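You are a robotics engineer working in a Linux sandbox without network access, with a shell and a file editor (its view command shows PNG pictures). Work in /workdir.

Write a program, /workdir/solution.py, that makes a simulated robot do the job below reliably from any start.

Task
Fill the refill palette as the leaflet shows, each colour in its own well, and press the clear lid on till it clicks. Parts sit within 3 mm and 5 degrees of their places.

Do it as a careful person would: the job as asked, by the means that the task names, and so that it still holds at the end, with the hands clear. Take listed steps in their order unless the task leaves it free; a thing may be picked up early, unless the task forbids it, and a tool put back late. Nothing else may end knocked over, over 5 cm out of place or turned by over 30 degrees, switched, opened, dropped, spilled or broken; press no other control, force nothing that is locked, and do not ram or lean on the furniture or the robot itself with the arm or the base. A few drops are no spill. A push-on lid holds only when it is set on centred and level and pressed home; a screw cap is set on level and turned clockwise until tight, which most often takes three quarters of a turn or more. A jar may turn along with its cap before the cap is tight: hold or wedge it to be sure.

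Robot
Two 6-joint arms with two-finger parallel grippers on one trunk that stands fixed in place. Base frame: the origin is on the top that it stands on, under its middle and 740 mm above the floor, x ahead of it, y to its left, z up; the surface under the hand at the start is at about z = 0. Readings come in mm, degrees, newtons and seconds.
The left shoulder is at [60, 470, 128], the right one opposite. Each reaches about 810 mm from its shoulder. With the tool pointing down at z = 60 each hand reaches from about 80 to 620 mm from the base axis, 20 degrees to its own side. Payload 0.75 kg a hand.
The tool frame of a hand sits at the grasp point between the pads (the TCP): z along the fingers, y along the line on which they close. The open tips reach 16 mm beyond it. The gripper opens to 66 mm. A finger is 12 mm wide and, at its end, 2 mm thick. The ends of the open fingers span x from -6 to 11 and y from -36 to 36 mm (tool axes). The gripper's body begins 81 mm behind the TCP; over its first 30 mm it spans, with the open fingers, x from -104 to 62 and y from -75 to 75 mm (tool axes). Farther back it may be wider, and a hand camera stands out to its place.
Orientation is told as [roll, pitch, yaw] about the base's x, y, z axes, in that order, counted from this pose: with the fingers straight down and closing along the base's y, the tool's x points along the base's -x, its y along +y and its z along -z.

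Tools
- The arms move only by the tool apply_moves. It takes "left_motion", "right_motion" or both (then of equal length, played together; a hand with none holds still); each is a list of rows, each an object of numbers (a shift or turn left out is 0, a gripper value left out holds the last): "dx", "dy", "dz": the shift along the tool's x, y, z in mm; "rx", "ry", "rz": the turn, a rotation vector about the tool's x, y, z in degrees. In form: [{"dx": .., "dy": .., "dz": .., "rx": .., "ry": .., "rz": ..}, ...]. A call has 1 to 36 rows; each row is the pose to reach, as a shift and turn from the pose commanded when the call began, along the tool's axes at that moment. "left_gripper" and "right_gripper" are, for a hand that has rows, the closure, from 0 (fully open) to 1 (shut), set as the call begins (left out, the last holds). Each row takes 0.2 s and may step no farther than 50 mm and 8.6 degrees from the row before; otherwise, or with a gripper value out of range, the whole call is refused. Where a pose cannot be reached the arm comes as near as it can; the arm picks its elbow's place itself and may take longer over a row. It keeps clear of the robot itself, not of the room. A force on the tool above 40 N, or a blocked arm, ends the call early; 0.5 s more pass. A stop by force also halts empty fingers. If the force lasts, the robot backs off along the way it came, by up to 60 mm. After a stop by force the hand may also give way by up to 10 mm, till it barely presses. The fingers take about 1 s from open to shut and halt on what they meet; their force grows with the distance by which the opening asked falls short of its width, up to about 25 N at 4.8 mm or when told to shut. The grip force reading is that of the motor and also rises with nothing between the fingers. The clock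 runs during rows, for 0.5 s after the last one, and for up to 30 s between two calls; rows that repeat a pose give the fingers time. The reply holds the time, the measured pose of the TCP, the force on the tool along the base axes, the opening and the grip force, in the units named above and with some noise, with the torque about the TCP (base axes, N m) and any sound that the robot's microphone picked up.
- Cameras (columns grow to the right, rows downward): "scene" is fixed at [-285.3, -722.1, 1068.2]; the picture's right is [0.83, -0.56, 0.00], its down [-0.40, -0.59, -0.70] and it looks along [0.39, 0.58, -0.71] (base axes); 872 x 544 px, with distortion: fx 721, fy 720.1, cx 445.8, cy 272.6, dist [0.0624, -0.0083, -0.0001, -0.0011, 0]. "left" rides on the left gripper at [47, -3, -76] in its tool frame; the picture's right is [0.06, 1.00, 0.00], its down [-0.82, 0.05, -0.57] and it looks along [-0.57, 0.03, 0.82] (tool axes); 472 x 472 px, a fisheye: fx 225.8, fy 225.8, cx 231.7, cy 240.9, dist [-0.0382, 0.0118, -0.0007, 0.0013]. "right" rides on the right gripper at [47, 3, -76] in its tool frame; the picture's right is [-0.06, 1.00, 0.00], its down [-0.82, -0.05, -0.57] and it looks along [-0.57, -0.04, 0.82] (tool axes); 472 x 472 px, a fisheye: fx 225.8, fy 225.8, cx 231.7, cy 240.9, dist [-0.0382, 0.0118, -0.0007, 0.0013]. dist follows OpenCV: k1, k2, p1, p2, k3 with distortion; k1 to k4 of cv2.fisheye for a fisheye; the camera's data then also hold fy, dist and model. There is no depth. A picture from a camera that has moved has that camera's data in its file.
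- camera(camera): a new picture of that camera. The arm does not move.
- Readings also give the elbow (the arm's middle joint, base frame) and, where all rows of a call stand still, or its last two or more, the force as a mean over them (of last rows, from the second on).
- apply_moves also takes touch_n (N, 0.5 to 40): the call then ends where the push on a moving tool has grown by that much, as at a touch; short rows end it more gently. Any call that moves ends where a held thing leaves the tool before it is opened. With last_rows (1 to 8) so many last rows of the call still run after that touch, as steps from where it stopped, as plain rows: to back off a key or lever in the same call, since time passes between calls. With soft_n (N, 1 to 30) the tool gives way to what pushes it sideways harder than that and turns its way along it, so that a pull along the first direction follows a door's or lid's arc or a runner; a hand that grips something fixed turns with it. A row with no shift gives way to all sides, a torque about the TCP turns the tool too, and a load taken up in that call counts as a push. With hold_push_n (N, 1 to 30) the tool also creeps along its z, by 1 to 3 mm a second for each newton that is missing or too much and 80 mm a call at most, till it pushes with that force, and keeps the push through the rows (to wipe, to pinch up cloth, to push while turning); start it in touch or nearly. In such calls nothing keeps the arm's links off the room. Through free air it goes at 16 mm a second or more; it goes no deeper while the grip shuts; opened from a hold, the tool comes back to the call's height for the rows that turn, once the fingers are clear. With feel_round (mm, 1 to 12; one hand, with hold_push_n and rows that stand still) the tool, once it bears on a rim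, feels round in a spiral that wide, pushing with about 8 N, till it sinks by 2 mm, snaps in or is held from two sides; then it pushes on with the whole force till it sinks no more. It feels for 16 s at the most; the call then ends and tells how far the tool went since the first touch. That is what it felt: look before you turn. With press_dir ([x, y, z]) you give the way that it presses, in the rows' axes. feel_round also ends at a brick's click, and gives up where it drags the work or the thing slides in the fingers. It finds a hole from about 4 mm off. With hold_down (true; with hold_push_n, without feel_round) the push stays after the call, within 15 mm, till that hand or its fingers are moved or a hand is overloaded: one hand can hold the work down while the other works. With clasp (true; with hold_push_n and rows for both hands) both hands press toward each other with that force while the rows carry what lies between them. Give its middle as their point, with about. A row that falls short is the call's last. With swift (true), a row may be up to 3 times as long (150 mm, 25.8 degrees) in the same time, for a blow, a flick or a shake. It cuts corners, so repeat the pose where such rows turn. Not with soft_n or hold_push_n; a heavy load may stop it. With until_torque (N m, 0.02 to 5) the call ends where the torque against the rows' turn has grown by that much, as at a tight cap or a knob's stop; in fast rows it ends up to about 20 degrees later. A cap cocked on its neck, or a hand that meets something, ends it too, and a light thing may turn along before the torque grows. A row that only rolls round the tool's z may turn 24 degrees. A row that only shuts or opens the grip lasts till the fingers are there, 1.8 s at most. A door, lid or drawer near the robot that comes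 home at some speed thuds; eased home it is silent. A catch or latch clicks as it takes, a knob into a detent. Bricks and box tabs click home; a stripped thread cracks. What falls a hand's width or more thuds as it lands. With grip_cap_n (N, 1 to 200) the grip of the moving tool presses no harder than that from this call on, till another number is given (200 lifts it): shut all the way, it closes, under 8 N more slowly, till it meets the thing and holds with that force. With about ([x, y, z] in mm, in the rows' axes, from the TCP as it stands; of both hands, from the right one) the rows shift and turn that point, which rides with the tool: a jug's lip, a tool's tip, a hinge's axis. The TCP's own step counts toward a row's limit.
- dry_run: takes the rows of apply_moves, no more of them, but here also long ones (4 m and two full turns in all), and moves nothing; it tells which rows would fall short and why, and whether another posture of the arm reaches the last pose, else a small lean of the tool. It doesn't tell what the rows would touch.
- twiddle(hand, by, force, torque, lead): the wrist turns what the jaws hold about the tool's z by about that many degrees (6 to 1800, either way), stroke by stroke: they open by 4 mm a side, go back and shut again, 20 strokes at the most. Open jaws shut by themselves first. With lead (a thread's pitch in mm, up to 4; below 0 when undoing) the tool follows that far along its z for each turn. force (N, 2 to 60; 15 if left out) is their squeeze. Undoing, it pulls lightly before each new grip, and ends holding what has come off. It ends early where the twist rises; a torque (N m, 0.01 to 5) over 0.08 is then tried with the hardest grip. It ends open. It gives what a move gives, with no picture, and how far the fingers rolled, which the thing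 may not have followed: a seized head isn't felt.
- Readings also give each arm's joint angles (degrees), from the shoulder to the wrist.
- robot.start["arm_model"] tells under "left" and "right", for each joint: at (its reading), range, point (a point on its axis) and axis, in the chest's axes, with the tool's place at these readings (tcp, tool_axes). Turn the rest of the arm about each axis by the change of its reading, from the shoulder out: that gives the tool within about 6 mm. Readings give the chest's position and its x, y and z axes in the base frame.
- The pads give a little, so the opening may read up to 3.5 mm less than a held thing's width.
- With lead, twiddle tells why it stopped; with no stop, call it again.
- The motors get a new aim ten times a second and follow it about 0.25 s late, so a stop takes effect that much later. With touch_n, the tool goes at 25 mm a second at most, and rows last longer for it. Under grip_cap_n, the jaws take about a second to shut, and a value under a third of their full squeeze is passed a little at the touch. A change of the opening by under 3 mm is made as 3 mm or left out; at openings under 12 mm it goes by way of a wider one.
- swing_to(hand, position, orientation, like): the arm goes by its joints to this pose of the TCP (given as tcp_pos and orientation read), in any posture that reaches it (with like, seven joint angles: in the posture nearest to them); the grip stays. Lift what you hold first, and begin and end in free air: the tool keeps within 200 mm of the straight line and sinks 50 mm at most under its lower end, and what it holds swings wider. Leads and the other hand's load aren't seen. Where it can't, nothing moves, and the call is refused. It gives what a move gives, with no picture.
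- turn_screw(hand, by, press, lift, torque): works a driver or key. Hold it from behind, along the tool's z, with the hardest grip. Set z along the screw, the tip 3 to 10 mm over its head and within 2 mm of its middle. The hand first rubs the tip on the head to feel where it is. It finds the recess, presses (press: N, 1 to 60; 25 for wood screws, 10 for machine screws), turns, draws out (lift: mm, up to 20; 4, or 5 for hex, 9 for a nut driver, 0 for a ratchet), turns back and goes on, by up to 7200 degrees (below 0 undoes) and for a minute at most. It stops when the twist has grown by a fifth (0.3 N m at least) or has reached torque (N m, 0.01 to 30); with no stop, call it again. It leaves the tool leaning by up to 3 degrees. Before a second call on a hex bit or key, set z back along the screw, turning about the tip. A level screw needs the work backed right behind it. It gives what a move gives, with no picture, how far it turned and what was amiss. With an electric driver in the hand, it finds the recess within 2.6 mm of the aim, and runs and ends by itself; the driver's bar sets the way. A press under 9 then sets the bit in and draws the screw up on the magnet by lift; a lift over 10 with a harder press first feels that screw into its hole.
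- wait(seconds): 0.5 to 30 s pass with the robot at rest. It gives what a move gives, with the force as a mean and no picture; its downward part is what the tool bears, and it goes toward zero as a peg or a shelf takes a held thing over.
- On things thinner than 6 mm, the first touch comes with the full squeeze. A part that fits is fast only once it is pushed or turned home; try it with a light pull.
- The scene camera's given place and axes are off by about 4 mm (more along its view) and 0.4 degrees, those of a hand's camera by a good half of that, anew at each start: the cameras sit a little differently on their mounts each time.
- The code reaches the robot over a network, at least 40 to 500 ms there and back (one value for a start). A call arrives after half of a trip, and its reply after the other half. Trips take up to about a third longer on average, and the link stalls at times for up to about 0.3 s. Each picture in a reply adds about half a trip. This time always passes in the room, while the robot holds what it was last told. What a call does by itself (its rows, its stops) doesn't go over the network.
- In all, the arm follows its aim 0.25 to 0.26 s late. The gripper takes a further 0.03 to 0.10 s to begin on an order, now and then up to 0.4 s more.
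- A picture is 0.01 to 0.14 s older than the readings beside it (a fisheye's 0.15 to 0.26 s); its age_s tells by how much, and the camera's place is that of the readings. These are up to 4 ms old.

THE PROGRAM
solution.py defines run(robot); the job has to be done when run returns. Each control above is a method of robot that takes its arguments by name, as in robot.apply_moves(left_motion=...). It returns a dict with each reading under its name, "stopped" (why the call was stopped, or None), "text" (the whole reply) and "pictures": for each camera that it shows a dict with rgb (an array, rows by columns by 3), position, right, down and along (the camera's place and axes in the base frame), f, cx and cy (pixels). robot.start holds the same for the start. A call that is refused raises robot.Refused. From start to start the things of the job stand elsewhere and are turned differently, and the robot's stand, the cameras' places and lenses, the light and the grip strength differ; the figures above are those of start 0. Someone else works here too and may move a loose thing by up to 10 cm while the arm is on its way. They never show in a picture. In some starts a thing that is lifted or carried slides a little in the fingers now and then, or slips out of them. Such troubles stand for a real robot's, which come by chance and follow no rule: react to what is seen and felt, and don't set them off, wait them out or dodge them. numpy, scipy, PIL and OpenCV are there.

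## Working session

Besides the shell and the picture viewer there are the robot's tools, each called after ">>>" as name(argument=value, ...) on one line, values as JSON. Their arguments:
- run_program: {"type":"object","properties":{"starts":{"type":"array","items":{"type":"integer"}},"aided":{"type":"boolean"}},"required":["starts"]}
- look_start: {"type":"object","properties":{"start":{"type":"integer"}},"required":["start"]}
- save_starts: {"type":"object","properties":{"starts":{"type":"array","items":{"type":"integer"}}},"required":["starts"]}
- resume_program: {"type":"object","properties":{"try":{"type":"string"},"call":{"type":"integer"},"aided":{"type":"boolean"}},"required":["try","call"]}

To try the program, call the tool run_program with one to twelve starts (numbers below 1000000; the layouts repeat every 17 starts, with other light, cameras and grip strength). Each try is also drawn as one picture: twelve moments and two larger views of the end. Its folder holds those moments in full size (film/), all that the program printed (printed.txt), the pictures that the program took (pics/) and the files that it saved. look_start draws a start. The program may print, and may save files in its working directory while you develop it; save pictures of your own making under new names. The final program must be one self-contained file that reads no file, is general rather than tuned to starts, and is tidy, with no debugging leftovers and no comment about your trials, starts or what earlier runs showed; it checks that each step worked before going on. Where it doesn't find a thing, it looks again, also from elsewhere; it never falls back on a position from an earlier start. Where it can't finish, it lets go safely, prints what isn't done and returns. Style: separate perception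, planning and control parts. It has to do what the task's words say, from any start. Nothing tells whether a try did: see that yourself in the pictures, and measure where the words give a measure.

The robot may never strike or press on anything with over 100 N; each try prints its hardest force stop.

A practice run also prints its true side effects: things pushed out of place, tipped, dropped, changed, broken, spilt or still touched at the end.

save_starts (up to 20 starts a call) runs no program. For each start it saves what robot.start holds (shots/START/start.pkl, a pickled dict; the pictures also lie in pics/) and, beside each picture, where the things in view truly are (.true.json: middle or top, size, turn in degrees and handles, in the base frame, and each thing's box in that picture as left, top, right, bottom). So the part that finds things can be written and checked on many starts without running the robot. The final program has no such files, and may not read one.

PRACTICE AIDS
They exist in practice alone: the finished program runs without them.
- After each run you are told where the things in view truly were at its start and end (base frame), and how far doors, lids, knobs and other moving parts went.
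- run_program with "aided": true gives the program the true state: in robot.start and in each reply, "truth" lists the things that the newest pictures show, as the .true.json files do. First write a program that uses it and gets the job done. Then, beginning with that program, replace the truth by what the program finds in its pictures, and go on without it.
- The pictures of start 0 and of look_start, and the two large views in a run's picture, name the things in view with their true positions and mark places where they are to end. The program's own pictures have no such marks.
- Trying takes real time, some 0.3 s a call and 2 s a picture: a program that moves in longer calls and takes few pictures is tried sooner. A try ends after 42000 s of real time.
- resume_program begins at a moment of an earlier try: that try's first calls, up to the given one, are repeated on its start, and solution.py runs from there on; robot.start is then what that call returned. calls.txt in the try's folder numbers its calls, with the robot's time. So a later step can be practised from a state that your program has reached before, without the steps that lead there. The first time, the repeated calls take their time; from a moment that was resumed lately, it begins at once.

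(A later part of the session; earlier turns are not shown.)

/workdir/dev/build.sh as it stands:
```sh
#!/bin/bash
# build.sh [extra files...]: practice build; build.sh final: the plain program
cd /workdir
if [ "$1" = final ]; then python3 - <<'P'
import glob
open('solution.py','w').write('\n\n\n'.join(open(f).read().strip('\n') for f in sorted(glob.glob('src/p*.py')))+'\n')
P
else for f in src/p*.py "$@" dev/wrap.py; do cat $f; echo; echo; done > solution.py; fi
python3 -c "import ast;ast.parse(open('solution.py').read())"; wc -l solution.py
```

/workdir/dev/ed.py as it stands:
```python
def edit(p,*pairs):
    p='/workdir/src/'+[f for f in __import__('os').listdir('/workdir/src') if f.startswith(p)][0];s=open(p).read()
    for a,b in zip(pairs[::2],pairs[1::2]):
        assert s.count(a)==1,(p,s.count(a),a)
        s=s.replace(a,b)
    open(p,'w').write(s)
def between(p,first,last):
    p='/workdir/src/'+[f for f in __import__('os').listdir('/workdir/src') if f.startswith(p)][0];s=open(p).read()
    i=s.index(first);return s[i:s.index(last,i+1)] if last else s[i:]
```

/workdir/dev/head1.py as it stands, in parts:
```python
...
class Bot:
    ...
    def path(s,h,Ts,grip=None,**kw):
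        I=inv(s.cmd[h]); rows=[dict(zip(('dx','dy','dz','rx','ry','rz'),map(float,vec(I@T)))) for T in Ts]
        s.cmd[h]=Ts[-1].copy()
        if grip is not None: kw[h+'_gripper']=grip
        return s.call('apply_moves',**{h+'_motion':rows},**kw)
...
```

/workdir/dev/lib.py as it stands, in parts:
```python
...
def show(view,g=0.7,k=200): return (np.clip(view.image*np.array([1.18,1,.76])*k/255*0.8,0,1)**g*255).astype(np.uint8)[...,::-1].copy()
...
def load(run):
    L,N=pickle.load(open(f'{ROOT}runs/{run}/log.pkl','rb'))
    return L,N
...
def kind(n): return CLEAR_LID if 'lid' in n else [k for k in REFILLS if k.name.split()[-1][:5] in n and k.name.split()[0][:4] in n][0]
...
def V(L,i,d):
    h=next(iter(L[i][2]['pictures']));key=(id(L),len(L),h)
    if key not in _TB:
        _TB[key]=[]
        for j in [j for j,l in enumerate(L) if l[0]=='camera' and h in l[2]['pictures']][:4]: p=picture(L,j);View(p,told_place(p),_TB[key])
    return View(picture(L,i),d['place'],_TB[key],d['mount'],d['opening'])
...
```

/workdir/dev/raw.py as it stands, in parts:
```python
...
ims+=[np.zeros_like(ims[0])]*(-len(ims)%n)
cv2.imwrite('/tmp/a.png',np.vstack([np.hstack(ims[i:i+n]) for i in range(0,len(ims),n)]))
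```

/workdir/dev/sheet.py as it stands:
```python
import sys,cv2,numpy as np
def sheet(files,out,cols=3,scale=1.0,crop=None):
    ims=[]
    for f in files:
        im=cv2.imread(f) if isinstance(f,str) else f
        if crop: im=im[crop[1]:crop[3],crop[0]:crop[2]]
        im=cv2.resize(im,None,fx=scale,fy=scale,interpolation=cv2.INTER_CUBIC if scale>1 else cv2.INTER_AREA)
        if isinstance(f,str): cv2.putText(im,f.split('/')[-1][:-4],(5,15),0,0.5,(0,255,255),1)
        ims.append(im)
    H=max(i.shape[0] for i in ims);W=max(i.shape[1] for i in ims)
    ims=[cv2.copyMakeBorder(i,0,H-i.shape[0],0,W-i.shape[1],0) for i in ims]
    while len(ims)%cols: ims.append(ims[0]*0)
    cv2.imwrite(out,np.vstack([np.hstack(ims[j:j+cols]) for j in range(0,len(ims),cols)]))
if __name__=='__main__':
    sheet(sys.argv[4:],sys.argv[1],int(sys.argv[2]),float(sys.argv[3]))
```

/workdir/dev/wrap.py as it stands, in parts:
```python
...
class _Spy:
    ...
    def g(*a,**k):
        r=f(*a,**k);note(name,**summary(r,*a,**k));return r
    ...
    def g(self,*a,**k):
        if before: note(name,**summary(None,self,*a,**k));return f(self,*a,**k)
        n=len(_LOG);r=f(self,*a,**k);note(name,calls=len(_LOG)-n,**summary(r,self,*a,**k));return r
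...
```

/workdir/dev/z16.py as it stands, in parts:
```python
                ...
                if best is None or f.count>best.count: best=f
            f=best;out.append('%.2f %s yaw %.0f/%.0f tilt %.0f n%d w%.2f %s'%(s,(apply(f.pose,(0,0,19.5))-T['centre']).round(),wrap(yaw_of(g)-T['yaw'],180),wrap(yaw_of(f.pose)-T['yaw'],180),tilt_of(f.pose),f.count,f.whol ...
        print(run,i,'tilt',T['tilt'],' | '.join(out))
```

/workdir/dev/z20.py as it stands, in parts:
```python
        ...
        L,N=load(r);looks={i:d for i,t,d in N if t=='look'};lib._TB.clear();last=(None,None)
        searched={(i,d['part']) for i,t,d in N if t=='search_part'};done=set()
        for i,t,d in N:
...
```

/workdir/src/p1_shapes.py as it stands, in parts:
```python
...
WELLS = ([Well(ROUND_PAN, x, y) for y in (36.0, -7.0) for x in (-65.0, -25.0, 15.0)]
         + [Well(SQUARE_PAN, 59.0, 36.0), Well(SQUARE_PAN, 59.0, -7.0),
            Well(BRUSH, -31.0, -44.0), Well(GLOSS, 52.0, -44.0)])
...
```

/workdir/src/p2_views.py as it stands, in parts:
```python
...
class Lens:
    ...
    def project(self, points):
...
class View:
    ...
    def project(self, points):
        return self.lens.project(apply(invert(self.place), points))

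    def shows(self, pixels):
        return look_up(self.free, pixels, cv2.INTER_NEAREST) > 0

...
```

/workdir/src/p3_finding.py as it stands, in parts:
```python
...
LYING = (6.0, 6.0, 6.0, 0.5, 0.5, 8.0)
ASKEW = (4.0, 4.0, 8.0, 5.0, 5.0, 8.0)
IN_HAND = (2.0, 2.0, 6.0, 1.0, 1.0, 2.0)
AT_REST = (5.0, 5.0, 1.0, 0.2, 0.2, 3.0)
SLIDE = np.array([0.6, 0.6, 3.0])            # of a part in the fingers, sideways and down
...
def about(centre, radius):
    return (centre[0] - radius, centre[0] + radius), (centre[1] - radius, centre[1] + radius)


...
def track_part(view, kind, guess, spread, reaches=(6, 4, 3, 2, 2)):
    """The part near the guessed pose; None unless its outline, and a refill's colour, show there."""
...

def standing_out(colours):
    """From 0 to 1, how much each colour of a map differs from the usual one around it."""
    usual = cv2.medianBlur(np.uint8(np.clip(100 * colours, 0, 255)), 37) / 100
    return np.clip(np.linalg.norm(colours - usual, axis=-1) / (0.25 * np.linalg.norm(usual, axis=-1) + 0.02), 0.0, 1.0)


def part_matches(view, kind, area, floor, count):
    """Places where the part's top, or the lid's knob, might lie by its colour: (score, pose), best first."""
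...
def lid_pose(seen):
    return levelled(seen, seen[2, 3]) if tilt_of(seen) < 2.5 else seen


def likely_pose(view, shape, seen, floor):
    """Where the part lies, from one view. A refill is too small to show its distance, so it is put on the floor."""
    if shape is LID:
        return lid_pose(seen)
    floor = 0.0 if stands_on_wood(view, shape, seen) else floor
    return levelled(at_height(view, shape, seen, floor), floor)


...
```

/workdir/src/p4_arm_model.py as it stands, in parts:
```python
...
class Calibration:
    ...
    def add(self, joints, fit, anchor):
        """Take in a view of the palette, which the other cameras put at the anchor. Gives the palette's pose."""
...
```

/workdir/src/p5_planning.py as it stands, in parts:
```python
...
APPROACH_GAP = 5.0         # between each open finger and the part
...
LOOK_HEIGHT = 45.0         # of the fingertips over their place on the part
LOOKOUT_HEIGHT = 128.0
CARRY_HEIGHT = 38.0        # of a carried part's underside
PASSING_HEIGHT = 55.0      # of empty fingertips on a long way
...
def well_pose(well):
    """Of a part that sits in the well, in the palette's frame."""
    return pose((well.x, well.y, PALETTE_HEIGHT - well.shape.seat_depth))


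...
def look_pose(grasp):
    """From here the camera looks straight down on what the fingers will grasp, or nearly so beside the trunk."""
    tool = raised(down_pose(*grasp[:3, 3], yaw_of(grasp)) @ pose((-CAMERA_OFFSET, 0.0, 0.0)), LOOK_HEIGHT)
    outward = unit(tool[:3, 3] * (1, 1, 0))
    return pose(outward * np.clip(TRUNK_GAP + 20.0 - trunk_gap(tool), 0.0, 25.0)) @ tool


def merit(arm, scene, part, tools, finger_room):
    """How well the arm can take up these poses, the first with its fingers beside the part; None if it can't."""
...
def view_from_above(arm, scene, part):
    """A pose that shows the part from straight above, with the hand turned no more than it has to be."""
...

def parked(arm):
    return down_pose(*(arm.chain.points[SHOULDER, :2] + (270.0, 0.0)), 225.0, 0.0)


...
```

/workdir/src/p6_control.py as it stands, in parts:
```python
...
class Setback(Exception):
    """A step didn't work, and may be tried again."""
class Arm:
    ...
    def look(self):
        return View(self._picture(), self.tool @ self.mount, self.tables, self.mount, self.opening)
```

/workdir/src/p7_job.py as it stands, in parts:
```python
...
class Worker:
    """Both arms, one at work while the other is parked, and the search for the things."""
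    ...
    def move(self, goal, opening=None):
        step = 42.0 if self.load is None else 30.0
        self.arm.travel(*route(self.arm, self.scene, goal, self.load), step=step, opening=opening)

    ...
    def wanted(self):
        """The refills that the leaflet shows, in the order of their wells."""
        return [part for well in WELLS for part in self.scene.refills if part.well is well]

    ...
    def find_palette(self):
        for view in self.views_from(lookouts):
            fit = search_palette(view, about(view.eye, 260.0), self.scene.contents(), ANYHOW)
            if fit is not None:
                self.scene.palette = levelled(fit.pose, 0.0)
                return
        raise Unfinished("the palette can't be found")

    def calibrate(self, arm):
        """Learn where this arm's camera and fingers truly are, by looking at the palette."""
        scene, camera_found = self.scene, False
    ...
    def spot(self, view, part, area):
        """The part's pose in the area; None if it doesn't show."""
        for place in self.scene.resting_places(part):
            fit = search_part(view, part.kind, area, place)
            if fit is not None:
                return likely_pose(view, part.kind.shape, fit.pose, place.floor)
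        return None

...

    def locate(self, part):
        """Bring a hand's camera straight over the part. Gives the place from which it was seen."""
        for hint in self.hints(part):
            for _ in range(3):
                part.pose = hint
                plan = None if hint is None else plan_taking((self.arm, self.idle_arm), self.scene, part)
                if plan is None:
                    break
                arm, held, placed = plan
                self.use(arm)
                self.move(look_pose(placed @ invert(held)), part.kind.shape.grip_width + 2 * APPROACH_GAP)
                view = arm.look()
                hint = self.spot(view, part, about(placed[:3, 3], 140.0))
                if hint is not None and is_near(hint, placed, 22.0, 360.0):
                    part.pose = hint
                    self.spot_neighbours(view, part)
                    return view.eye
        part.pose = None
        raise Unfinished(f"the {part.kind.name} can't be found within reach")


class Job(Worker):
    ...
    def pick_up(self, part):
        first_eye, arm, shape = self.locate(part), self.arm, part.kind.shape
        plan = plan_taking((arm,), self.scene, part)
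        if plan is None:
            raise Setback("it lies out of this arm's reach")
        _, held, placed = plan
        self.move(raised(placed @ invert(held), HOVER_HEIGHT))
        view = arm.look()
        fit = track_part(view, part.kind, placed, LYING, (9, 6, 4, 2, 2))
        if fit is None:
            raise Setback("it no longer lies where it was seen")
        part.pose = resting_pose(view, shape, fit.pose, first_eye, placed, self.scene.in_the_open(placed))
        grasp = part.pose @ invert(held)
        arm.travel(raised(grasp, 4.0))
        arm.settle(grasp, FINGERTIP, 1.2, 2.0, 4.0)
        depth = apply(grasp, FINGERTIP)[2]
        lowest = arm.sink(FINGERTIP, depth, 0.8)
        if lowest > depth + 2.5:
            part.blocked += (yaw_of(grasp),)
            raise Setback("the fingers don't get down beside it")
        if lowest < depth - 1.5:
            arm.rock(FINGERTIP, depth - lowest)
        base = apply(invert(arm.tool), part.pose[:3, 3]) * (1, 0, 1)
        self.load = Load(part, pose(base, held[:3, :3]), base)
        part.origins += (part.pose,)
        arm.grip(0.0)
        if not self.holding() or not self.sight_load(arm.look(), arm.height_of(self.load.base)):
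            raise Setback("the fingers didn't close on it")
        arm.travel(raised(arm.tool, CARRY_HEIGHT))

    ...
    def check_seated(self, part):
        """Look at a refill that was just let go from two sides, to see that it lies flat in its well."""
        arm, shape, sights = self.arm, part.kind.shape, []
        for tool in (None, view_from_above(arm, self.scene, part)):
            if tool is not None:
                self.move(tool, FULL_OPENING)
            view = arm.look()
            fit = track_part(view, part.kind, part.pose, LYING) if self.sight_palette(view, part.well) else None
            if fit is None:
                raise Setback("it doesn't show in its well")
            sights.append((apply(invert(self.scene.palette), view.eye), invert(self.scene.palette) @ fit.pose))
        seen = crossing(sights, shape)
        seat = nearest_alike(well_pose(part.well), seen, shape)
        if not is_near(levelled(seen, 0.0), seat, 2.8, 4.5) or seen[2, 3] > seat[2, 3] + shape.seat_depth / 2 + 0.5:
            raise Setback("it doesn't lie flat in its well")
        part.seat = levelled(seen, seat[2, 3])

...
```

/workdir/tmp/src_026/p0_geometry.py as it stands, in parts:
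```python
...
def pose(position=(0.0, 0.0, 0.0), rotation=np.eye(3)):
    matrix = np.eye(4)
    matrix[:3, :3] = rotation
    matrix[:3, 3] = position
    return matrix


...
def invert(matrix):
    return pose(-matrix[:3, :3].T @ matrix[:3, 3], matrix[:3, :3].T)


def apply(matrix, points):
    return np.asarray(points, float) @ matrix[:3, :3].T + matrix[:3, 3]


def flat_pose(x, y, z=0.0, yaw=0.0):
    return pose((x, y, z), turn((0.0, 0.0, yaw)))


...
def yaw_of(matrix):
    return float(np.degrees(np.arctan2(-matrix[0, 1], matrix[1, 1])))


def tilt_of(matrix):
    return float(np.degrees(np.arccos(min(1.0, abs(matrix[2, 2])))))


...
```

```bash
cd /workdir && python3 - <<'E'
import sys;sys.path.insert(0,'dev')
from ed import edit
edit('p3','''ASKEW = (4.0, 4.0, 8.0, 5.0, 5.0, 8.0)
''','''ASKEW = (4.0, 4.0, 8.0, 5.0, 5.0, 8.0)
TIPPED = (4.0, 4.0, 4.0, 12.0, 12.0, 8.0)
''','''def standing_out(colours):''','''def track_lying(view, kind, guess):
    """The part near the guessed pose, lying flat or else tipped by an edge under it; None if it doesn't show."""
    reaches = (9, 6, 4, 2, 2)
    return track_part(view, kind, guess, LYING, reaches) or track_part(view, kind, guess, TIPPED, reaches)


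def standing_out(colours):''','''        return lid_pose(seen)
    floor = first[2, 3]
''','''        return lid_pose(seen)
    seen = flat_pose(*apply(seen, (0.0, 0.0, shape.height)) - (0.0, 0.0, shape.height), yaw_of(seen))
    floor = first[2, 3]
''')
edit('p5','''LOOKOUT_HEIGHT = 128.0
''','''SIDE_STEP = 45.0           # between views of one part
LOOKOUT_HEIGHT = 128.0
''','''def parked(arm):''','''def with_side_views(arm, scene, part, tool):
    """The pose and those to either side of it, for when glare or a shadow hides the part from there."""
    beside = (tool @ pose((0.0, side * SIDE_STEP, 0.0)) for side in (-1, 1))
    return [tool] + [other for other in beside if merit(arm, scene, part, [other], 0.0) is not None]


def parked(arm):''')
edit('p7','''    def locate(self, part):
        """Bring a hand's camera straight over the part. Gives the place from which it was seen."""
''','''    def spot_from_above(self, part, grasp):
        """A view from over the place of this grasp, and the part's pose in it or None."""
        for tool in with_side_views(self.arm, self.scene, part, look_pose(grasp)):
            self.move(tool, part.kind.shape.grip_width + 2 * APPROACH_GAP)
            view = self.arm.look()
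            seen = self.spot(view, part, about(part.pose[:3, 3], 140.0))
            if seen is not None:
                break
        return view, seen

    def locate(self, part):
        """Bring a hand's camera over the part. Gives the place from which it was seen."""
''','''                self.move(look_pose(placed @ invert(held)), part.kind.shape.grip_width + 2 * APPROACH_GAP)
                view = arm.look()
                hint = self.spot(view, part, about(placed[:3, 3], 140.0))
''','''                view, hint = self.spot_from_above(part, placed @ invert(held))
''','''        fit = track_part(view, part.kind, placed, LYING, (9, 6, 4, 2, 2))
''','''        fit = track_lying(view, part.kind, placed)
''','''        for tool in (None, view_from_above(arm, self.scene, part)):
''','''        for tool in [None] + with_side_views(arm, self.scene, part, view_from_above(arm, self.scene, part)):
''','''            if fit is None:
                raise Setback("it doesn't show in its well")
            sights.append((apply(invert(self.scene.palette), view.eye), invert(self.scene.palette) @ fit.pose))
''','''            if fit is not None:
                sights.append((apply(invert(self.scene.palette), view.eye), invert(self.scene.palette) @ fit.pose))
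            if len(sights) == 2:
                break
        else:
            raise Setback("it doesn't show in its well")
''')
E
grep -n -A3 "^def flat_pose" src/p0_geometry.py; dev/build.sh
```

```text
52:def flat_pose(x, y, z=0.0, yaw=0.0):
53-    return pose((x, y, z), turn((0.0, 0.0, yaw)))
54-
55-
2032 solution.py
```

>>> run_program(starts=[5102,6025], aided=false)

```text
start 5102: the program ran to its end; ended at 627 s after 336 calls; force stops 0; side effects: none; picture: runs/038_start5102/film.png
truly, at the start (base frame, mm): refill palette middle [256.0, 63.0, 7.0], turned -152.0 degrees; cream eyeshadow refill middle [141.0, 303.0, 6.0], turned -16.0 degrees; gold eyeshadow refill middle [283.0, 213.0, 10.0], turned -90.0 degrees; brown eyeshadow refill middle [283.0, 357.0, 10.0], turned -90.0 degrees; teal eyeshadow refill middle [71.0, 199.0, 6.0], turned 121.0 degrees; purple eyeshadow refill middle [229.0, 357.0, 10.0], turned -90.0 degrees; black eyeshadow refill middle [283.0, 309.0, 10.0], turned -90.0 degrees; pink blusher refill middle [342.0, 245.0, 10.0], turned -86.0 degrees; orange blusher refill middle [342.0, 325.0, 10.0], turned -95.0 degrees; double-ended brush middle [102.0, -70.0, 6.0], turned -16.0 degrees; mini lip gloss middle [215.0, -149.0, 10.0], turned -82.0 degrees; clear palette lid middle [310.0, -210.0, 28.0], turned -90.0 degrees; lit mirror middle [475.0, -542.0, 105.0], turned -90.0 degrees; blue plug middle [350.0, -536.0, 5.0], turned -90.0 degrees; purple pyjama top middle [528.0, -353.0, 44.0], its own corners (two of the hem, then the upper outer ends) [[622.0, -345.0, 4.0], [518.0, -371.0, 2.0], [609.0, -224.0, 12.0], [597.0, -412.0, 1.0]], the middle of its top edge [418.0, -321.0, 4.0], 12%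 lying open; blue plug middle [349.0, -604.0, 5.0], turned -90.0 degrees
truly, at the end (base frame, mm): refill palette middle [255.0, 64.0, 7.0], turned -151.0 degrees; cream eyeshadow refill middle [329.0, 64.0, 14.0], turned 52.0 degrees; gold eyeshadow refill middle [294.0, 45.0, 14.0], turned -82.0 degrees; brown eyeshadow refill middle [260.0, 25.0, 14.0], turned -142.0 degrees; teal eyeshadow refill middle [309.0, 101.0, 14.0], turned -130.0 degrees; purple eyeshadow refill middle [273.0, 82.0, 14.0], turned -62.0 degrees; black eyeshadow refill middle [238.0, 63.0, 14.0], turned 58.0 degrees; pink blusher refill middle [221.0, 4.0, 14.0], turned -61.0 degrees; orange blusher refill middle [200.0, 42.0, 14.0], turned -151.0 degrees; double-ended brush middle [262.0, 118.0, 16.0], turned 29.0 degrees; mini lip gloss middle [188.0, 77.0, 16.0], turned -151.0 degrees; clear palette lid middle [255.0, 64.0, 27.0], turned -151.0 degrees; blue plug middle [350.0, -536.0, 5.0], turned -90.0 degrees; lit mirror middle [475.0, -542.0, 105.0], turned -90.0 degrees; blue lead middle [246.0, -570.0, 2.0]; blue plug middle [349.0, -604.0, 5.0], turned -90.0 degrees
The palette is filled and its lid is on.
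calls 337 pics 91 real 717 cpu 38

start 6025: the program ran to its end; ended at 470 s after 321 calls; force stops 0; side effects: none; picture: runs/038_start6025/film.png
truly, at the start (base frame, mm): refill palette middle [252.0, 48.0, 7.0], turned -109.0 degrees; cream eyeshadow refill middle [111.0, 329.0, 6.0], turned -127.0 degrees; gold eyeshadow refill middle [289.0, 214.0, 10.0], turned -89.0 degrees; brown eyeshadow refill middle [285.0, 358.0, 10.0], turned -89.0 degrees; teal eyeshadow refill middle [138.0, 224.0, 6.0], turned 41.0 degrees; purple eyeshadow refill middle [232.0, 357.0, 10.0], turned -89.0 degrees; black eyeshadow refill middle [287.0, 310.0, 10.0], turned -89.0 degrees; pink blusher refill middle [347.0, 247.0, 10.0], turned -85.0 degrees; orange blusher refill middle [345.0, 327.0, 10.0], turned -94.0 degrees; double-ended brush middle [208.0, -168.0, 10.0], turned -90.0 degrees; mini lip gloss middle [82.0, -193.0, 6.0], turned -166.0 degrees; clear palette lid middle [310.0, -210.0, 28.0], turned -90.0 degrees; palette leaflet middle [512.0, 75.0, 133.0], turned -89.0 degrees; lid tray middle [280.0, -210.0, 13.0], turned -90.0 degrees; refill tray middle [289.0, 286.0, 7.0], turned -89.0 degrees; blue eyeshadow refill middle [288.0, 262.0, 10.0], turned -89.0 degrees
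truly, at the end (base frame, mm): refill palette middle [252.0, 49.0, 7.0], turned -108.0 degrees; cream eyeshadow refill middle [307.0, 99.0, 14.0], turned -15.0 degrees; gold eyeshadow refill middle [294.0, 62.0, 14.0], turned -97.0 degrees; brown eyeshadow refill middle [281.0, 24.0, 14.0], turned -159.0 degrees; teal eyeshadow refill middle [266.0, 112.0, 14.0], turned 134.0 degrees; purple eyeshadow refill middle [253.0, 75.0, 14.0], turned -18.0 degrees; black eyeshadow refill middle [240.0, 37.0, 14.0], turned 82.0 degrees; pink blusher refill middle [268.0, -19.0, 14.0], turned -18.0 degrees; orange blusher refill middle [226.0, -5.0, 14.0], turned -108.0 degrees; double-ended brush middle [219.0, 91.0, 16.0], turned -109.0 degrees; mini lip gloss middle [194.0, 13.0, 16.0], turned -108.0 degrees; clear palette lid middle [252.0, 49.0, 27.0], turned -108.0 degrees; blue plug middle [350.0, -536.0, 5.0], turned -90.0 degrees; lit mirror middle [475.0, -542.0, 105.0], turned -90.0 degrees; blue plug middle [349.0, -604.0, 5.0], turned -90.0 degrees; blue lead middle [246.0, -570.0, 2.0]
The palette is filled and its lid is on.
calls 322 pics 87 real 553 cpu 32
```

```bash
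cd /workdir && sed -n '178,188p' runs/037_start6025/calls.txt | cut -c1-200; cat > dev/preset.py <<'E'
# ---- practice only: the first five refills already sit in their wells
_study=Worker.study_leaflet
def _study_preset(self,view):
    _study(self,view)
    for part in self.wanted()[:5]: part.seat=well_pose(part.well)
Worker.study_leaflet=_study_preset
E
dev/build.sh dev/preset.py
```

```text
178 274.1 s apply_moves
179 274.1 s camera
180 275.6 s apply_moves
181 283.5 s apply_moves
182 287.1 s apply_moves
183 287.9 s swing_to
184 289.5 s apply_moves
185 290.9 s apply_moves
186 292.5 s apply_moves
187 292.6 s camera
188 295.2 s apply_moves
2040 solution.py
```

>>> resume_program(try="runs/037_start6025", call=185, aided=false)

```text
start 6025: the program ran to its end; ended at 291 s after 0 calls; force stops 0; side effects: none; picture: runs/039_start6025/film.png
truly, at the start (base frame, mm): refill palette middle [252.0, 48.0, 7.0], turned -109.0 degrees; cream eyeshadow refill middle [111.0, 329.0, 6.0], turned -127.0 degrees; gold eyeshadow refill middle [289.0, 214.0, 10.0], turned -89.0 degrees; brown eyeshadow refill middle [285.0, 358.0, 10.0], turned -89.0 degrees; teal eyeshadow refill middle [138.0, 224.0, 6.0], turned 41.0 degrees; purple eyeshadow refill middle [232.0, 357.0, 10.0], turned -89.0 degrees; black eyeshadow refill middle [287.0, 310.0, 10.0], turned -89.0 degrees; pink blusher refill middle [347.0, 247.0, 10.0], turned -85.0 degrees; orange blusher refill middle [345.0, 327.0, 10.0], turned -94.0 degrees; double-ended brush middle [208.0, -168.0, 10.0], turned -90.0 degrees; mini lip gloss middle [82.0, -193.0, 6.0], turned -166.0 degrees; clear palette lid middle [310.0, -210.0, 28.0], turned -90.0 degrees; palette leaflet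 middle [512.0, 75.0, 133.0], turned -89.0 degrees; lid tray middle [280.0, -210.0, 13.0], turned -90.0 degrees; refill tray middle [289.0, 286.0, 7.0], turned -89.0 degrees; blue eyeshadow refill middle [288.0, 262.0, 10.0], turned -89.0 degrees
truly, at the end (base frame, mm): refill palette middle [252.0, 49.0, 7.0], turned -109.0 degrees; cream eyeshadow refill middle [307.0, 99.0, 14.0], turned -14.0 degrees; gold eyeshadow refill middle [294.0, 60.0, 14.0], turned -98.0 degrees; brown eyeshadow refill middle [281.0, 23.0, 14.0], turned -158.0 degrees; teal eyeshadow refill middle [266.0, 113.0, 14.0], turned 131.0 degrees; purple eyeshadow refill middle [254.0, 75.0, 14.0], turned -19.0 degrees; black eyeshadow refill middle [242.0, 36.0, 18.0], turned 83.0 degrees; pink blusher refill middle [347.0, 247.0, 10.0], turned -85.0 degrees; orange blusher refill middle [345.0, 327.0, 10.0], turned -94.0 degrees; double-ended brush middle [208.0, -168.0, 10.0], turned -90.0 degrees; mini lip gloss middle [82.0, -193.0, 6.0], turned -166.0 degrees; clear palette lid middle [310.0, -210.0, 28.0], turned -90.0 degrees; blue plug middle [350.0, -536.0, 5.0], turned -90.0 degrees; lit mirror middle [475.0, -542.0, 105.0], turned -90.0 degrees; blue eyeshadow refill middle [288.0, 262.0, 10.0], turned -89.0 degrees; blue plug middle [349.0, -604.0, 5.0], turned -90.0 degrees
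Traceback (most recent call last):
  File "solution.py", line 2031, in run
    try: _run(_Spy(robot))
         ~~~~^^^^^^^^^^^^^
  File "solution.py", line 1954, in run
    job = Job(robot)
  File "solution.py", line 1537, in __init__
    self.arm, self.idle_arm = Arm(robot, "right"), Arm(robot, "left")
                              ~~~^^^^^^^^^^^^^^^^
  File "solution.py", line 1337, in __init__
    self.mount = invert(self.read_pose) @ told_place(robot.start["pictures"][hand])
                                                     ~~~~~~~~~~~~~~~~~~~~~~~^^^^^^
KeyError: 'right'

calls 1 pics 0 real 0 cpu 0
```

```bash
cd /workdir && cat >> dev/preset.py <<'E'
_init=Worker.__init__
def _init_resumed(self,robot):
    start=dict(robot.start);start['pictures']={h:robot.camera(camera=h)['pictures'][h] for h in ('left','right')}
    if 'arm_model' not in start: start['arm_model']=_MODEL
    robot.start=start;_init(self,robot)
Worker.__init__=_init_resumed
E
python3 - <<'E'
import sys;sys.path.insert(0,'/workdir/dev')
from lib import *
L,N=load('037_start6025');m=L[0][2]['arm_model']
open('/workdir/dev/preset.py','a').write('_MODEL='+json.dumps(m,default=lambda a:np.asarray(a).tolist())+'\n')
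L,N=load('039_start6025');print(list(L[0][2].keys()))
E
dev/build.sh dev/preset.py
```

```text
['stopped', 'text', 'time_s', 'left_tcp_pos', 'left_orientation', 'left_force', 'left_wrist_torque', 'left_opening', 'left_finger_force', 'left_joint angles', 'left_elbow', 'right_tcp_pos', 'right_orientation', 'right_force', 'right_wrist_torque', 'right_opening', 'right_finger_force', 'right_joint angles', 'right_elbow', "left joints allow a turn about the tool's z of", 'chest position', 'chest axes', 'pictures', 'arm_model']
2047 solution.py
```

>>> resume_program(try="runs/037_start6025", call=185, aided=false)

```text
start 6025: the program crashed; ended at 291 s after 0 calls; force stops 0; side effects: none; picture: runs/040_start6025/film.png
truly, at the start (base frame, mm): refill palette middle [252.0, 48.0, 7.0], turned -109.0 degrees; cream eyeshadow refill middle [111.0, 329.0, 6.0], turned -127.0 degrees; gold eyeshadow refill middle [289.0, 214.0, 10.0], turned -89.0 degrees; brown eyeshadow refill middle [285.0, 358.0, 10.0], turned -89.0 degrees; teal eyeshadow refill middle [138.0, 224.0, 6.0], turned 41.0 degrees; purple eyeshadow refill middle [232.0, 357.0, 10.0], turned -89.0 degrees; black eyeshadow refill middle [287.0, 310.0, 10.0], turned -89.0 degrees; pink blusher refill middle [347.0, 247.0, 10.0], turned -85.0 degrees; orange blusher refill middle [345.0, 327.0, 10.0], turned -94.0 degrees; double-ended brush middle [208.0, -168.0, 10.0], turned -90.0 degrees; mini lip gloss middle [82.0, -193.0, 6.0], turned -166.0 degrees; clear palette lid middle [310.0, -210.0, 28.0], turned -90.0 degrees; palette leaflet middle [512.0, 75.0, 133.0], turned -89.0 degrees; lid tray middle [280.0, -210.0, 13.0], turned -90.0 degrees; refill tray middle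 [289.0, 286.0, 7.0], turned -89.0 degrees; blue eyeshadow refill middle [288.0, 262.0, 10.0], turned -89.0 degrees
truly, at the end (base frame, mm): refill palette middle [252.0, 49.0, 7.0], turned -109.0 degrees; cream eyeshadow refill middle [307.0, 99.0, 14.0], turned -14.0 degrees; gold eyeshadow refill middle [294.0, 60.0, 14.0], turned -98.0 degrees; brown eyeshadow refill middle [281.0, 23.0, 14.0], turned -158.0 degrees; teal eyeshadow refill middle [266.0, 113.0, 14.0], turned 131.0 degrees; purple eyeshadow refill middle [254.0, 75.0, 14.0], turned -19.0 degrees; black eyeshadow refill middle [242.0, 36.0, 18.0], turned 83.0 degrees; pink blusher refill middle [347.0, 247.0, 10.0], turned -85.0 degrees; orange blusher refill middle [345.0, 327.0, 10.0], turned -94.0 degrees; double-ended brush middle [208.0, -168.0, 10.0], turned -90.0 degrees; mini lip gloss middle [82.0, -193.0, 6.0], turned -166.0 degrees; clear palette lid middle [310.0, -210.0, 28.0], turned -90.0 degrees; blue plug middle [350.0, -536.0, 5.0], turned -90.0 degrees; lit mirror middle [475.0, -542.0, 105.0], turned -90.0 degrees; blue eyeshadow refill middle [288.0, 262.0, 10.0], turned -89.0 degrees; blue plug middle [349.0, -604.0, 5.0], turned -90.0 degrees
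nt call last):
  File "<frozen runpy>", line 203, in _run_module_as_main
  File "<frozen runpy>", line 88, in _run_code
          ~~~~~~~~~~~~~~^^^^^^^^^^^^^^^
  File "<frozen runpy>", line 294, in run_path
  File "<frozen runpy>", line 98, in _run_module_code
  File "<frozen runpy>", line 88, in _run_code
  File "solution.py", line 1978, in <module>
    _MODEL={"left": {"at": [10.2, -5.32, 0.0, 84.98, -0.13, 101.25, 10.11], "range": [[-175.0, 175.0], [-104.0, 70.0], [0.0, 0.0], [2.0, 178.0], [-175.0, 175.0], [-105.0, 126.0], [-175.0, 175.0]], "point": [[60.0, 470.0, -48.0], [60.0, 470.0, 0.0], [60.0, 470.0, 0.0], [91.0, 464.4, 304.3], [284.6, 429.6, 340.1], [381.5, 412.2, 358.1], [379.9, 412.7, 253.4]], "axis": [[0.0, 0.0, -1.0], [0.177, 0.9842, 0.0], [0.0, 0.0, 0.0], [0.177, 0.9842, 0.0], [-0.9682, 0.1741, -0.1794], [0.1766, 0.9843, 0.0022], [0.0154, -0.005, 0.9999]], "slides": [false, false, false, false, false, false, false], "tcp": [378.5, 413.2, 158.4], "tool_axes": [[-0.9999, 0.0003, 0.0146], [0.0003, 1.0, 0.005], [-0.0146, 0.005, -0.9999]]}, "right": {"at": [64.48, 49.17, 0.0, 14.8, 0.06, 117.05, 64.27], "range": [[-175.0, 175.0], [-104.0, 70.0], [0.0, 0.0], [2.0, 178.0], [-175.0, 175.0], [-105.0, 126.0], [-175.0, 175.0]], "point": [[60.0, -470.0, -48.0], [60.0, -470.0, 0.0], [60.0, -470.0, 0.0], [174.6, -230.0, 151.1], [252.0, -67.9, 238.9], [290.7, 13.2, 282.8], [289.8, 11.6, 178.1]], "axis": [[0.0, 0.0, 1.0], [-0.9024, 0.4309, 0.0], [0.0, 0.0, 0.0], [-0.9024, 0.4309, 0.0], [0.3871, 0.8108, 0.4389], [-0.9026, 0.4304, 0.001], [-0.0086, -0.0156, -0.9998]], "slides": [false, false, false, false, false, false, false], "tcp": [289.1, 10.1, 83.1], "tool_axes": [[-1.0, -0.0032, 0.0078], [-0.0033, 0.9999, -0.0156], [-0.0078, -0.0156, -0.9998]]}}
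                                                                                                                                                                                                                                                                                                                                                                                                                                                                                                                                                             ^^^^^
NameError: name 'false' is not defined. Did you mean: 'False'?
```

```bash
cd /workdir && sed -i '/_MODEL/d' dev/preset.py && dev/build.sh dev/preset.py
```

```text
2045 solution.py
```

>>> resume_program(try="runs/037_start6025", call=185, aided=false)

```text
start 6025: the program ran to its end; ended at 300 s after 6 calls; force stops 0; side effects: none; picture: runs/041_start6025/film.png
truly, at the start (base frame, mm): refill palette middle [252.0, 48.0, 7.0], turned -109.0 degrees; cream eyeshadow refill middle [111.0, 329.0, 6.0], turned -127.0 degrees; gold eyeshadow refill middle [289.0, 214.0, 10.0], turned -89.0 degrees; brown eyeshadow refill middle [285.0, 358.0, 10.0], turned -89.0 degrees; teal eyeshadow refill middle [138.0, 224.0, 6.0], turned 41.0 degrees; purple eyeshadow refill middle [232.0, 357.0, 10.0], turned -89.0 degrees; black eyeshadow refill middle [287.0, 310.0, 10.0], turned -89.0 degrees; pink blusher refill middle [347.0, 247.0, 10.0], turned -85.0 degrees; orange blusher refill middle [345.0, 327.0, 10.0], turned -94.0 degrees; double-ended brush middle [208.0, -168.0, 10.0], turned -90.0 degrees; mini lip gloss middle [82.0, -193.0, 6.0], turned -166.0 degrees; clear palette lid middle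 [310.0, -210.0, 28.0], turned -90.0 degrees; palette leaflet middle [512.0, 75.0, 133.0], turned -89.0 degrees; lid tray middle [280.0, -210.0, 13.0], turned -90.0 degrees; refill tray middle [289.0, 286.0, 7.0], turned -89.0 degrees; blue eyeshadow refill middle [288.0, 262.0, 10.0], turned -89.0 degrees
truly, at the end (base frame, mm): refill palette middle [252.0, 49.0, 7.0], turned -109.0 degrees; cream eyeshadow refill middle [307.0, 99.0, 14.0], turned -14.0 degrees; gold eyeshadow refill middle [294.0, 60.0, 14.0], turned -98.0 degrees; brown eyeshadow refill middle [281.0, 23.0, 14.0], turned -158.0 degrees; teal eyeshadow refill middle [266.0, 113.0, 14.0], turned 131.0 degrees; purple eyeshadow refill middle [254.0, 75.0, 14.0], turned -19.0 degrees; black eyeshadow refill middle [242.0, 36.0, 18.0], turned 83.0 degrees; pink blusher refill middle [347.0, 247.0, 10.0], turned -85.0 degrees; orange blusher refill middle [345.0, 327.0, 10.0], turned -94.0 degrees; double-ended brush middle [208.0, -168.0, 10.0], turned -90.0 degrees; mini lip gloss middle [82.0, -193.0, 6.0], turned -166.0 degrees; clear palette lid middle [310.0, -210.0, 28.0], turned -90.0 degrees; blue plug middle [350.0, -536.0, 5.0], turned -90.0 degrees; lit mirror middle [475.0, -542.0, 105.0], turned -90.0 degrees; blue plug middle [349.0, -604.0, 5.0], turned -90.0 degrees; blue lead middle [246.0, -570.0, 2.0]
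~~^^^^^^^^^^^^^^^^^^^^^^^^^^^^^^^^^^^^^^
  File "solution.py", line 1885, in retry
    if step() is not False:
       ~~~~^^
  File "solution.py", line 1917, in prepare
    self.calibrate(arm)
    ~~~~~~~~~~~~~~^^^^^
  File "solution.py", line 2013, in g
    n=len(_LOG);r=f(self,*a,**k);note(name,calls=len(_LOG)-n,**summary(r,self,*a,**k));return r
                  ~^^^^^^^^^^^^^
  File "solution.py", line 1613, in calibrate
    self.find_palette()
    ~~~~~~~~~~~~~~~~~^^
  File "solution.py", line 1601, in find_palette
    for view in self.views_from(lookouts):
                ~~~~~~~~~~~~~~~^^^^^^^^^^
  File "solution.py", line 1563, in views_from
    self.move(tool)
    ~~~~~~~~~^^^^^^
  File "solution.py", line 1542, in move
    self.arm.travel(*route(self.arm, self.scene, goal, self.load), step=step, opening=opening)
                     ~~~~~^^^^^^^^^^^^^^^^^^^^^^^^^^^^^^^^^^^^^^^
  File "solution.py", line 1301, in route
    tops = [top for placed, half, _, top in scene.obstacles(None if load is None else load.part)
                                            ~~~~~~~~~~~~~~~^^^^^^^^^^^^^^^^^^^^^^^^^^^^^^^^^^^^^
  File "solution.py", line 1068, in obstacles
    placed, shape = part.pose if part.seat is None else self.palette @ part.seat, part.kind.shape
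                                                        ~~~~~~~~~~~~~^~~~~~~~~~~
ValueError: matmul: Input operand 0 does not have enough dimensions (has 0, gufunc core with signature (n?,k),(k,m?)->(n?,m?) requires 1)

calls 7 pics 3 real 14 cpu 6
```

```bash
cd /workdir && python3 - <<'E'
s=open('dev/preset.py').read()
s=s.replace("    for part in self.wanted()[:5]","    if self.scene.palette is None: self.scene.palette=flat_pose(252,49,0,-109)\n    for part in self.wanted()[:5]")
s+='''_survey=Worker.survey
def _survey_preset(self):
    _survey(self);self.wanted()[5].pose=self.scene.palette@well_pose(self.wanted()[5].well)
Worker.survey=_survey_preset
'''
open('dev/preset.py','w').write(s)
E
dev/build.sh dev/preset.py
```

```text
2050 solution.py
```

>>> resume_program(try="runs/037_start6025", call=185, aided=false)

```text
start 6025: the program ran to its end; ended at 637 s after 214 calls; force stops 0; side effects: none; picture: runs/042_start6025/film.png
truly, at the start (base frame, mm): refill palette middle [252.0, 48.0, 7.0], turned -109.0 degrees; cream eyeshadow refill middle [111.0, 329.0, 6.0], turned -127.0 degrees; gold eyeshadow refill middle [289.0, 214.0, 10.0], turned -89.0 degrees; brown eyeshadow refill middle [285.0, 358.0, 10.0], turned -89.0 degrees; teal eyeshadow refill middle [138.0, 224.0, 6.0], turned 41.0 degrees; purple eyeshadow refill middle [232.0, 357.0, 10.0], turned -89.0 degrees; black eyeshadow refill middle [287.0, 310.0, 10.0], turned -89.0 degrees; pink blusher refill middle [347.0, 247.0, 10.0], turned -85.0 degrees; orange blusher refill middle [345.0, 327.0, 10.0], turned -94.0 degrees; double-ended brush middle [208.0, -168.0, 10.0], turned -90.0 degrees; mini lip gloss middle [82.0, -193.0, 6.0], turned -166.0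 degrees; clear palette lid middle [310.0, -210.0, 28.0], turned -90.0 degrees; palette leaflet middle [512.0, 75.0, 133.0], turned -89.0 degrees; lid tray middle [280.0, -210.0, 13.0], turned -90.0 degrees; refill tray middle [289.0, 286.0, 7.0], turned -89.0 degrees; blue eyeshadow refill middle [288.0, 262.0, 10.0], turned -89.0 degrees
truly, at the end (base frame, mm): refill palette middle [252.0, 48.0, 7.0], turned -109.0 degrees; cream eyeshadow refill middle [307.0, 99.0, 14.0], turned -14.0 degrees; gold eyeshadow refill middle [294.0, 60.0, 14.0], turned -98.0 degrees; brown eyeshadow refill middle [281.0, 23.0, 14.0], turned -158.0 degrees; teal eyeshadow refill middle [266.0, 113.0, 14.0], turned 131.0 degrees; purple eyeshadow refill middle [254.0, 75.0, 14.0], turned -18.0 degrees; black eyeshadow refill middle [242.0, 36.0, 18.0], turned 83.0 degrees; pink blusher refill middle [267.0, -19.0, 14.0], turned 71.0 degrees; orange blusher refill middle [227.0, -5.0, 14.0], turned -109.0 degrees; double-ended brush middle [221.0, 93.0, 16.0], turned -109.0 degrees; mini lip gloss middle [194.0, 13.0, 16.0], turned -108.0 degrees; clear palette lid middle [310.0, -210.0, 28.0], turned -90.0 degrees; blue plug middle [350.0, -536.0, 5.0], turned -90.0 degrees; lit mirror middle [475.0, -542.0, 105.0], turned -90.0 degrees; blue plug middle [349.0, -604.0, 5.0], turned -90.0 degrees; blue lead middle [246.0, -570.0, 2.0]
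Not done: the black eyeshadow can't be found within reach; so the lid is left off.
calls 215 pics 67 real 401 cpu 28
```

```bash
cd /workdir && cat > /tmp/r.py <<'E'
import sys;sys.path.insert(0,'/workdir/dev')
from lib import *
L,N=load('042_start6025');looks={j:d for j,t,d in N if t=='look'};k=kind('black eyeshadow')
pal=[d['pal'] for i,t,d in N if t=='calibrate'][-1];w=pal@well_pose(WELLS[5]);print(pal[:3,3],w[:3,3])
ims=[];seen=set()
for i,t,d in N:
    if t=='search_part' and 'black' in d['part'] and d['floor']==11 and i in looks and i not in seen:
        seen.add(i);v=V(L,i,looks[i]);c=v.project(apply(w,(0,0,16)))
        if not v.shows(c[None,None])[0,0]: continue
        m=part_matches(v,k,about(w[:3,3],40),11,1)
        o=''
        if m:
            for sp in (LYING,TIPPED):
                f=track_part(v,k,m[0][1],sp,(5,4,3,2,2));o+=' | none' if f is None else ' | whole %.2f prod %.2f t%.0f'%(f.whole,f.whole*m[0][0],tilt_of(f.pose))
        print(i,looks[i]['hand'],(v.eye-w[:3,3]).round(),'yaw %.0f'%yaw_of(looks[i]['tool']),[(round(s,2),(g[:2,3]-w[:2,3]).round()) for s,g in m],o)
        r=50;c=c.astype(int);im=cv2.copyMakeBorder(show(v),r,r,r,r,0)[c[1]:c[1]+2*r,c[0]:c[0]+2*r];im=cv2.resize(im,None,fx=3,fy=3,interpolation=cv2.INTER_CUBIC);cv2.putText(im,str(i),(5,20),0,.6,(0,255,255),2);ims.append(im)
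ims=ims[:8];ims+=[np.zeros_like(ims[0])]*(-len(ims)%4)
cv2.imwrite('/tmp/a.png',np.vstack([np.hstack(ims[i:i+4]) for i in range(0,len(ims),4)]))
E
python3 /tmp/r.py
```

```text
[248.55  46.44   0.  ] [237.05  34.54   8.  ]
27 left [  2.  -3. 142.] yaw -69 [(0.53, array([ 0., -1.]))]  | whole 0.67 prod 0.35 t0 | whole 0.60 prod 0.32 t5
29 left [-41. -18. 144.] yaw -69 [(0.45, array([-1.,  0.]))]  | whole 0.54 prod 0.25 t0 | whole 1.00 prod 0.45 t18
31 left [ 44.  15. 145.] yaw -69 [(0.44, array([23., 17.]))]  | none | none
33 left [ 44.  16. 195.] yaw -69 [(0.35, array([21., 17.]))]  | none | none
35 left [-85. 132. 197.] yaw 0 [(0.48, array([-1., -1.]))]  | whole 0.60 prod 0.29 t0 | whole 1.00 prod 0.48 t11
39 left [ 36. -17. 196.] yaw 0 [(0.38, array([-4., -4.]))]  | none | none
41 left [-103.  -38.  196.] yaw -0 [(0.38, array([0., 0.]))]  | whole 0.38 prod 0.14 t0 | whole 0.46 prod 0.17 t12
43 left [-73. 293. 198.] yaw 0 [(0.31, array([-7., 10.]))]  | whole 0.50 prod 0.15 t0 | whole 0.54 prod 0.17 t1
45 left [ 21. 214. 195.] yaw -90 [(0.39, array([0., 0.]))]  | none | whole 0.56 prod 0.22 t14
48 right [ -86. -202.  199.] yaw 0 [(0.33, array([0., 2.]))]  | whole 0.54 prod 0.18 t0 | whole 0.60 prod 0.20 t10
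52 right [ 33. -51. 200.] yaw -0 [(0.44, array([-1., -1.]))]  | whole 0.65 prod 0.28 t0 | whole 0.67 prod 0.29 t7
54 right [-105.  -31.  201.] yaw -0 [(0.34, array([ 4., -1.]))]  | whole 0.62 prod 0.21 t0 | whole 0.88 prod 0.29 t11
58 right [  21. -283.  198.] yaw 90 [(0.21, array([ 0., 12.]))]  | whole 0.71 prod 0.15 t0 | whole 0.83 prod 0.17 t13
62 right [ -0.   7. 142.] yaw -0 [(0.53, array([ 4., -1.]))]  | whole 0.71 prod 0.38 t0 | whole 0.73 prod 0.39 t5
64 right [  2. -37. 145.] yaw -0 [(0.48, array([ 0., -1.]))]  | whole 0.58 prod 0.28 t0 | whole 0.54 prod 0.26 t5
```

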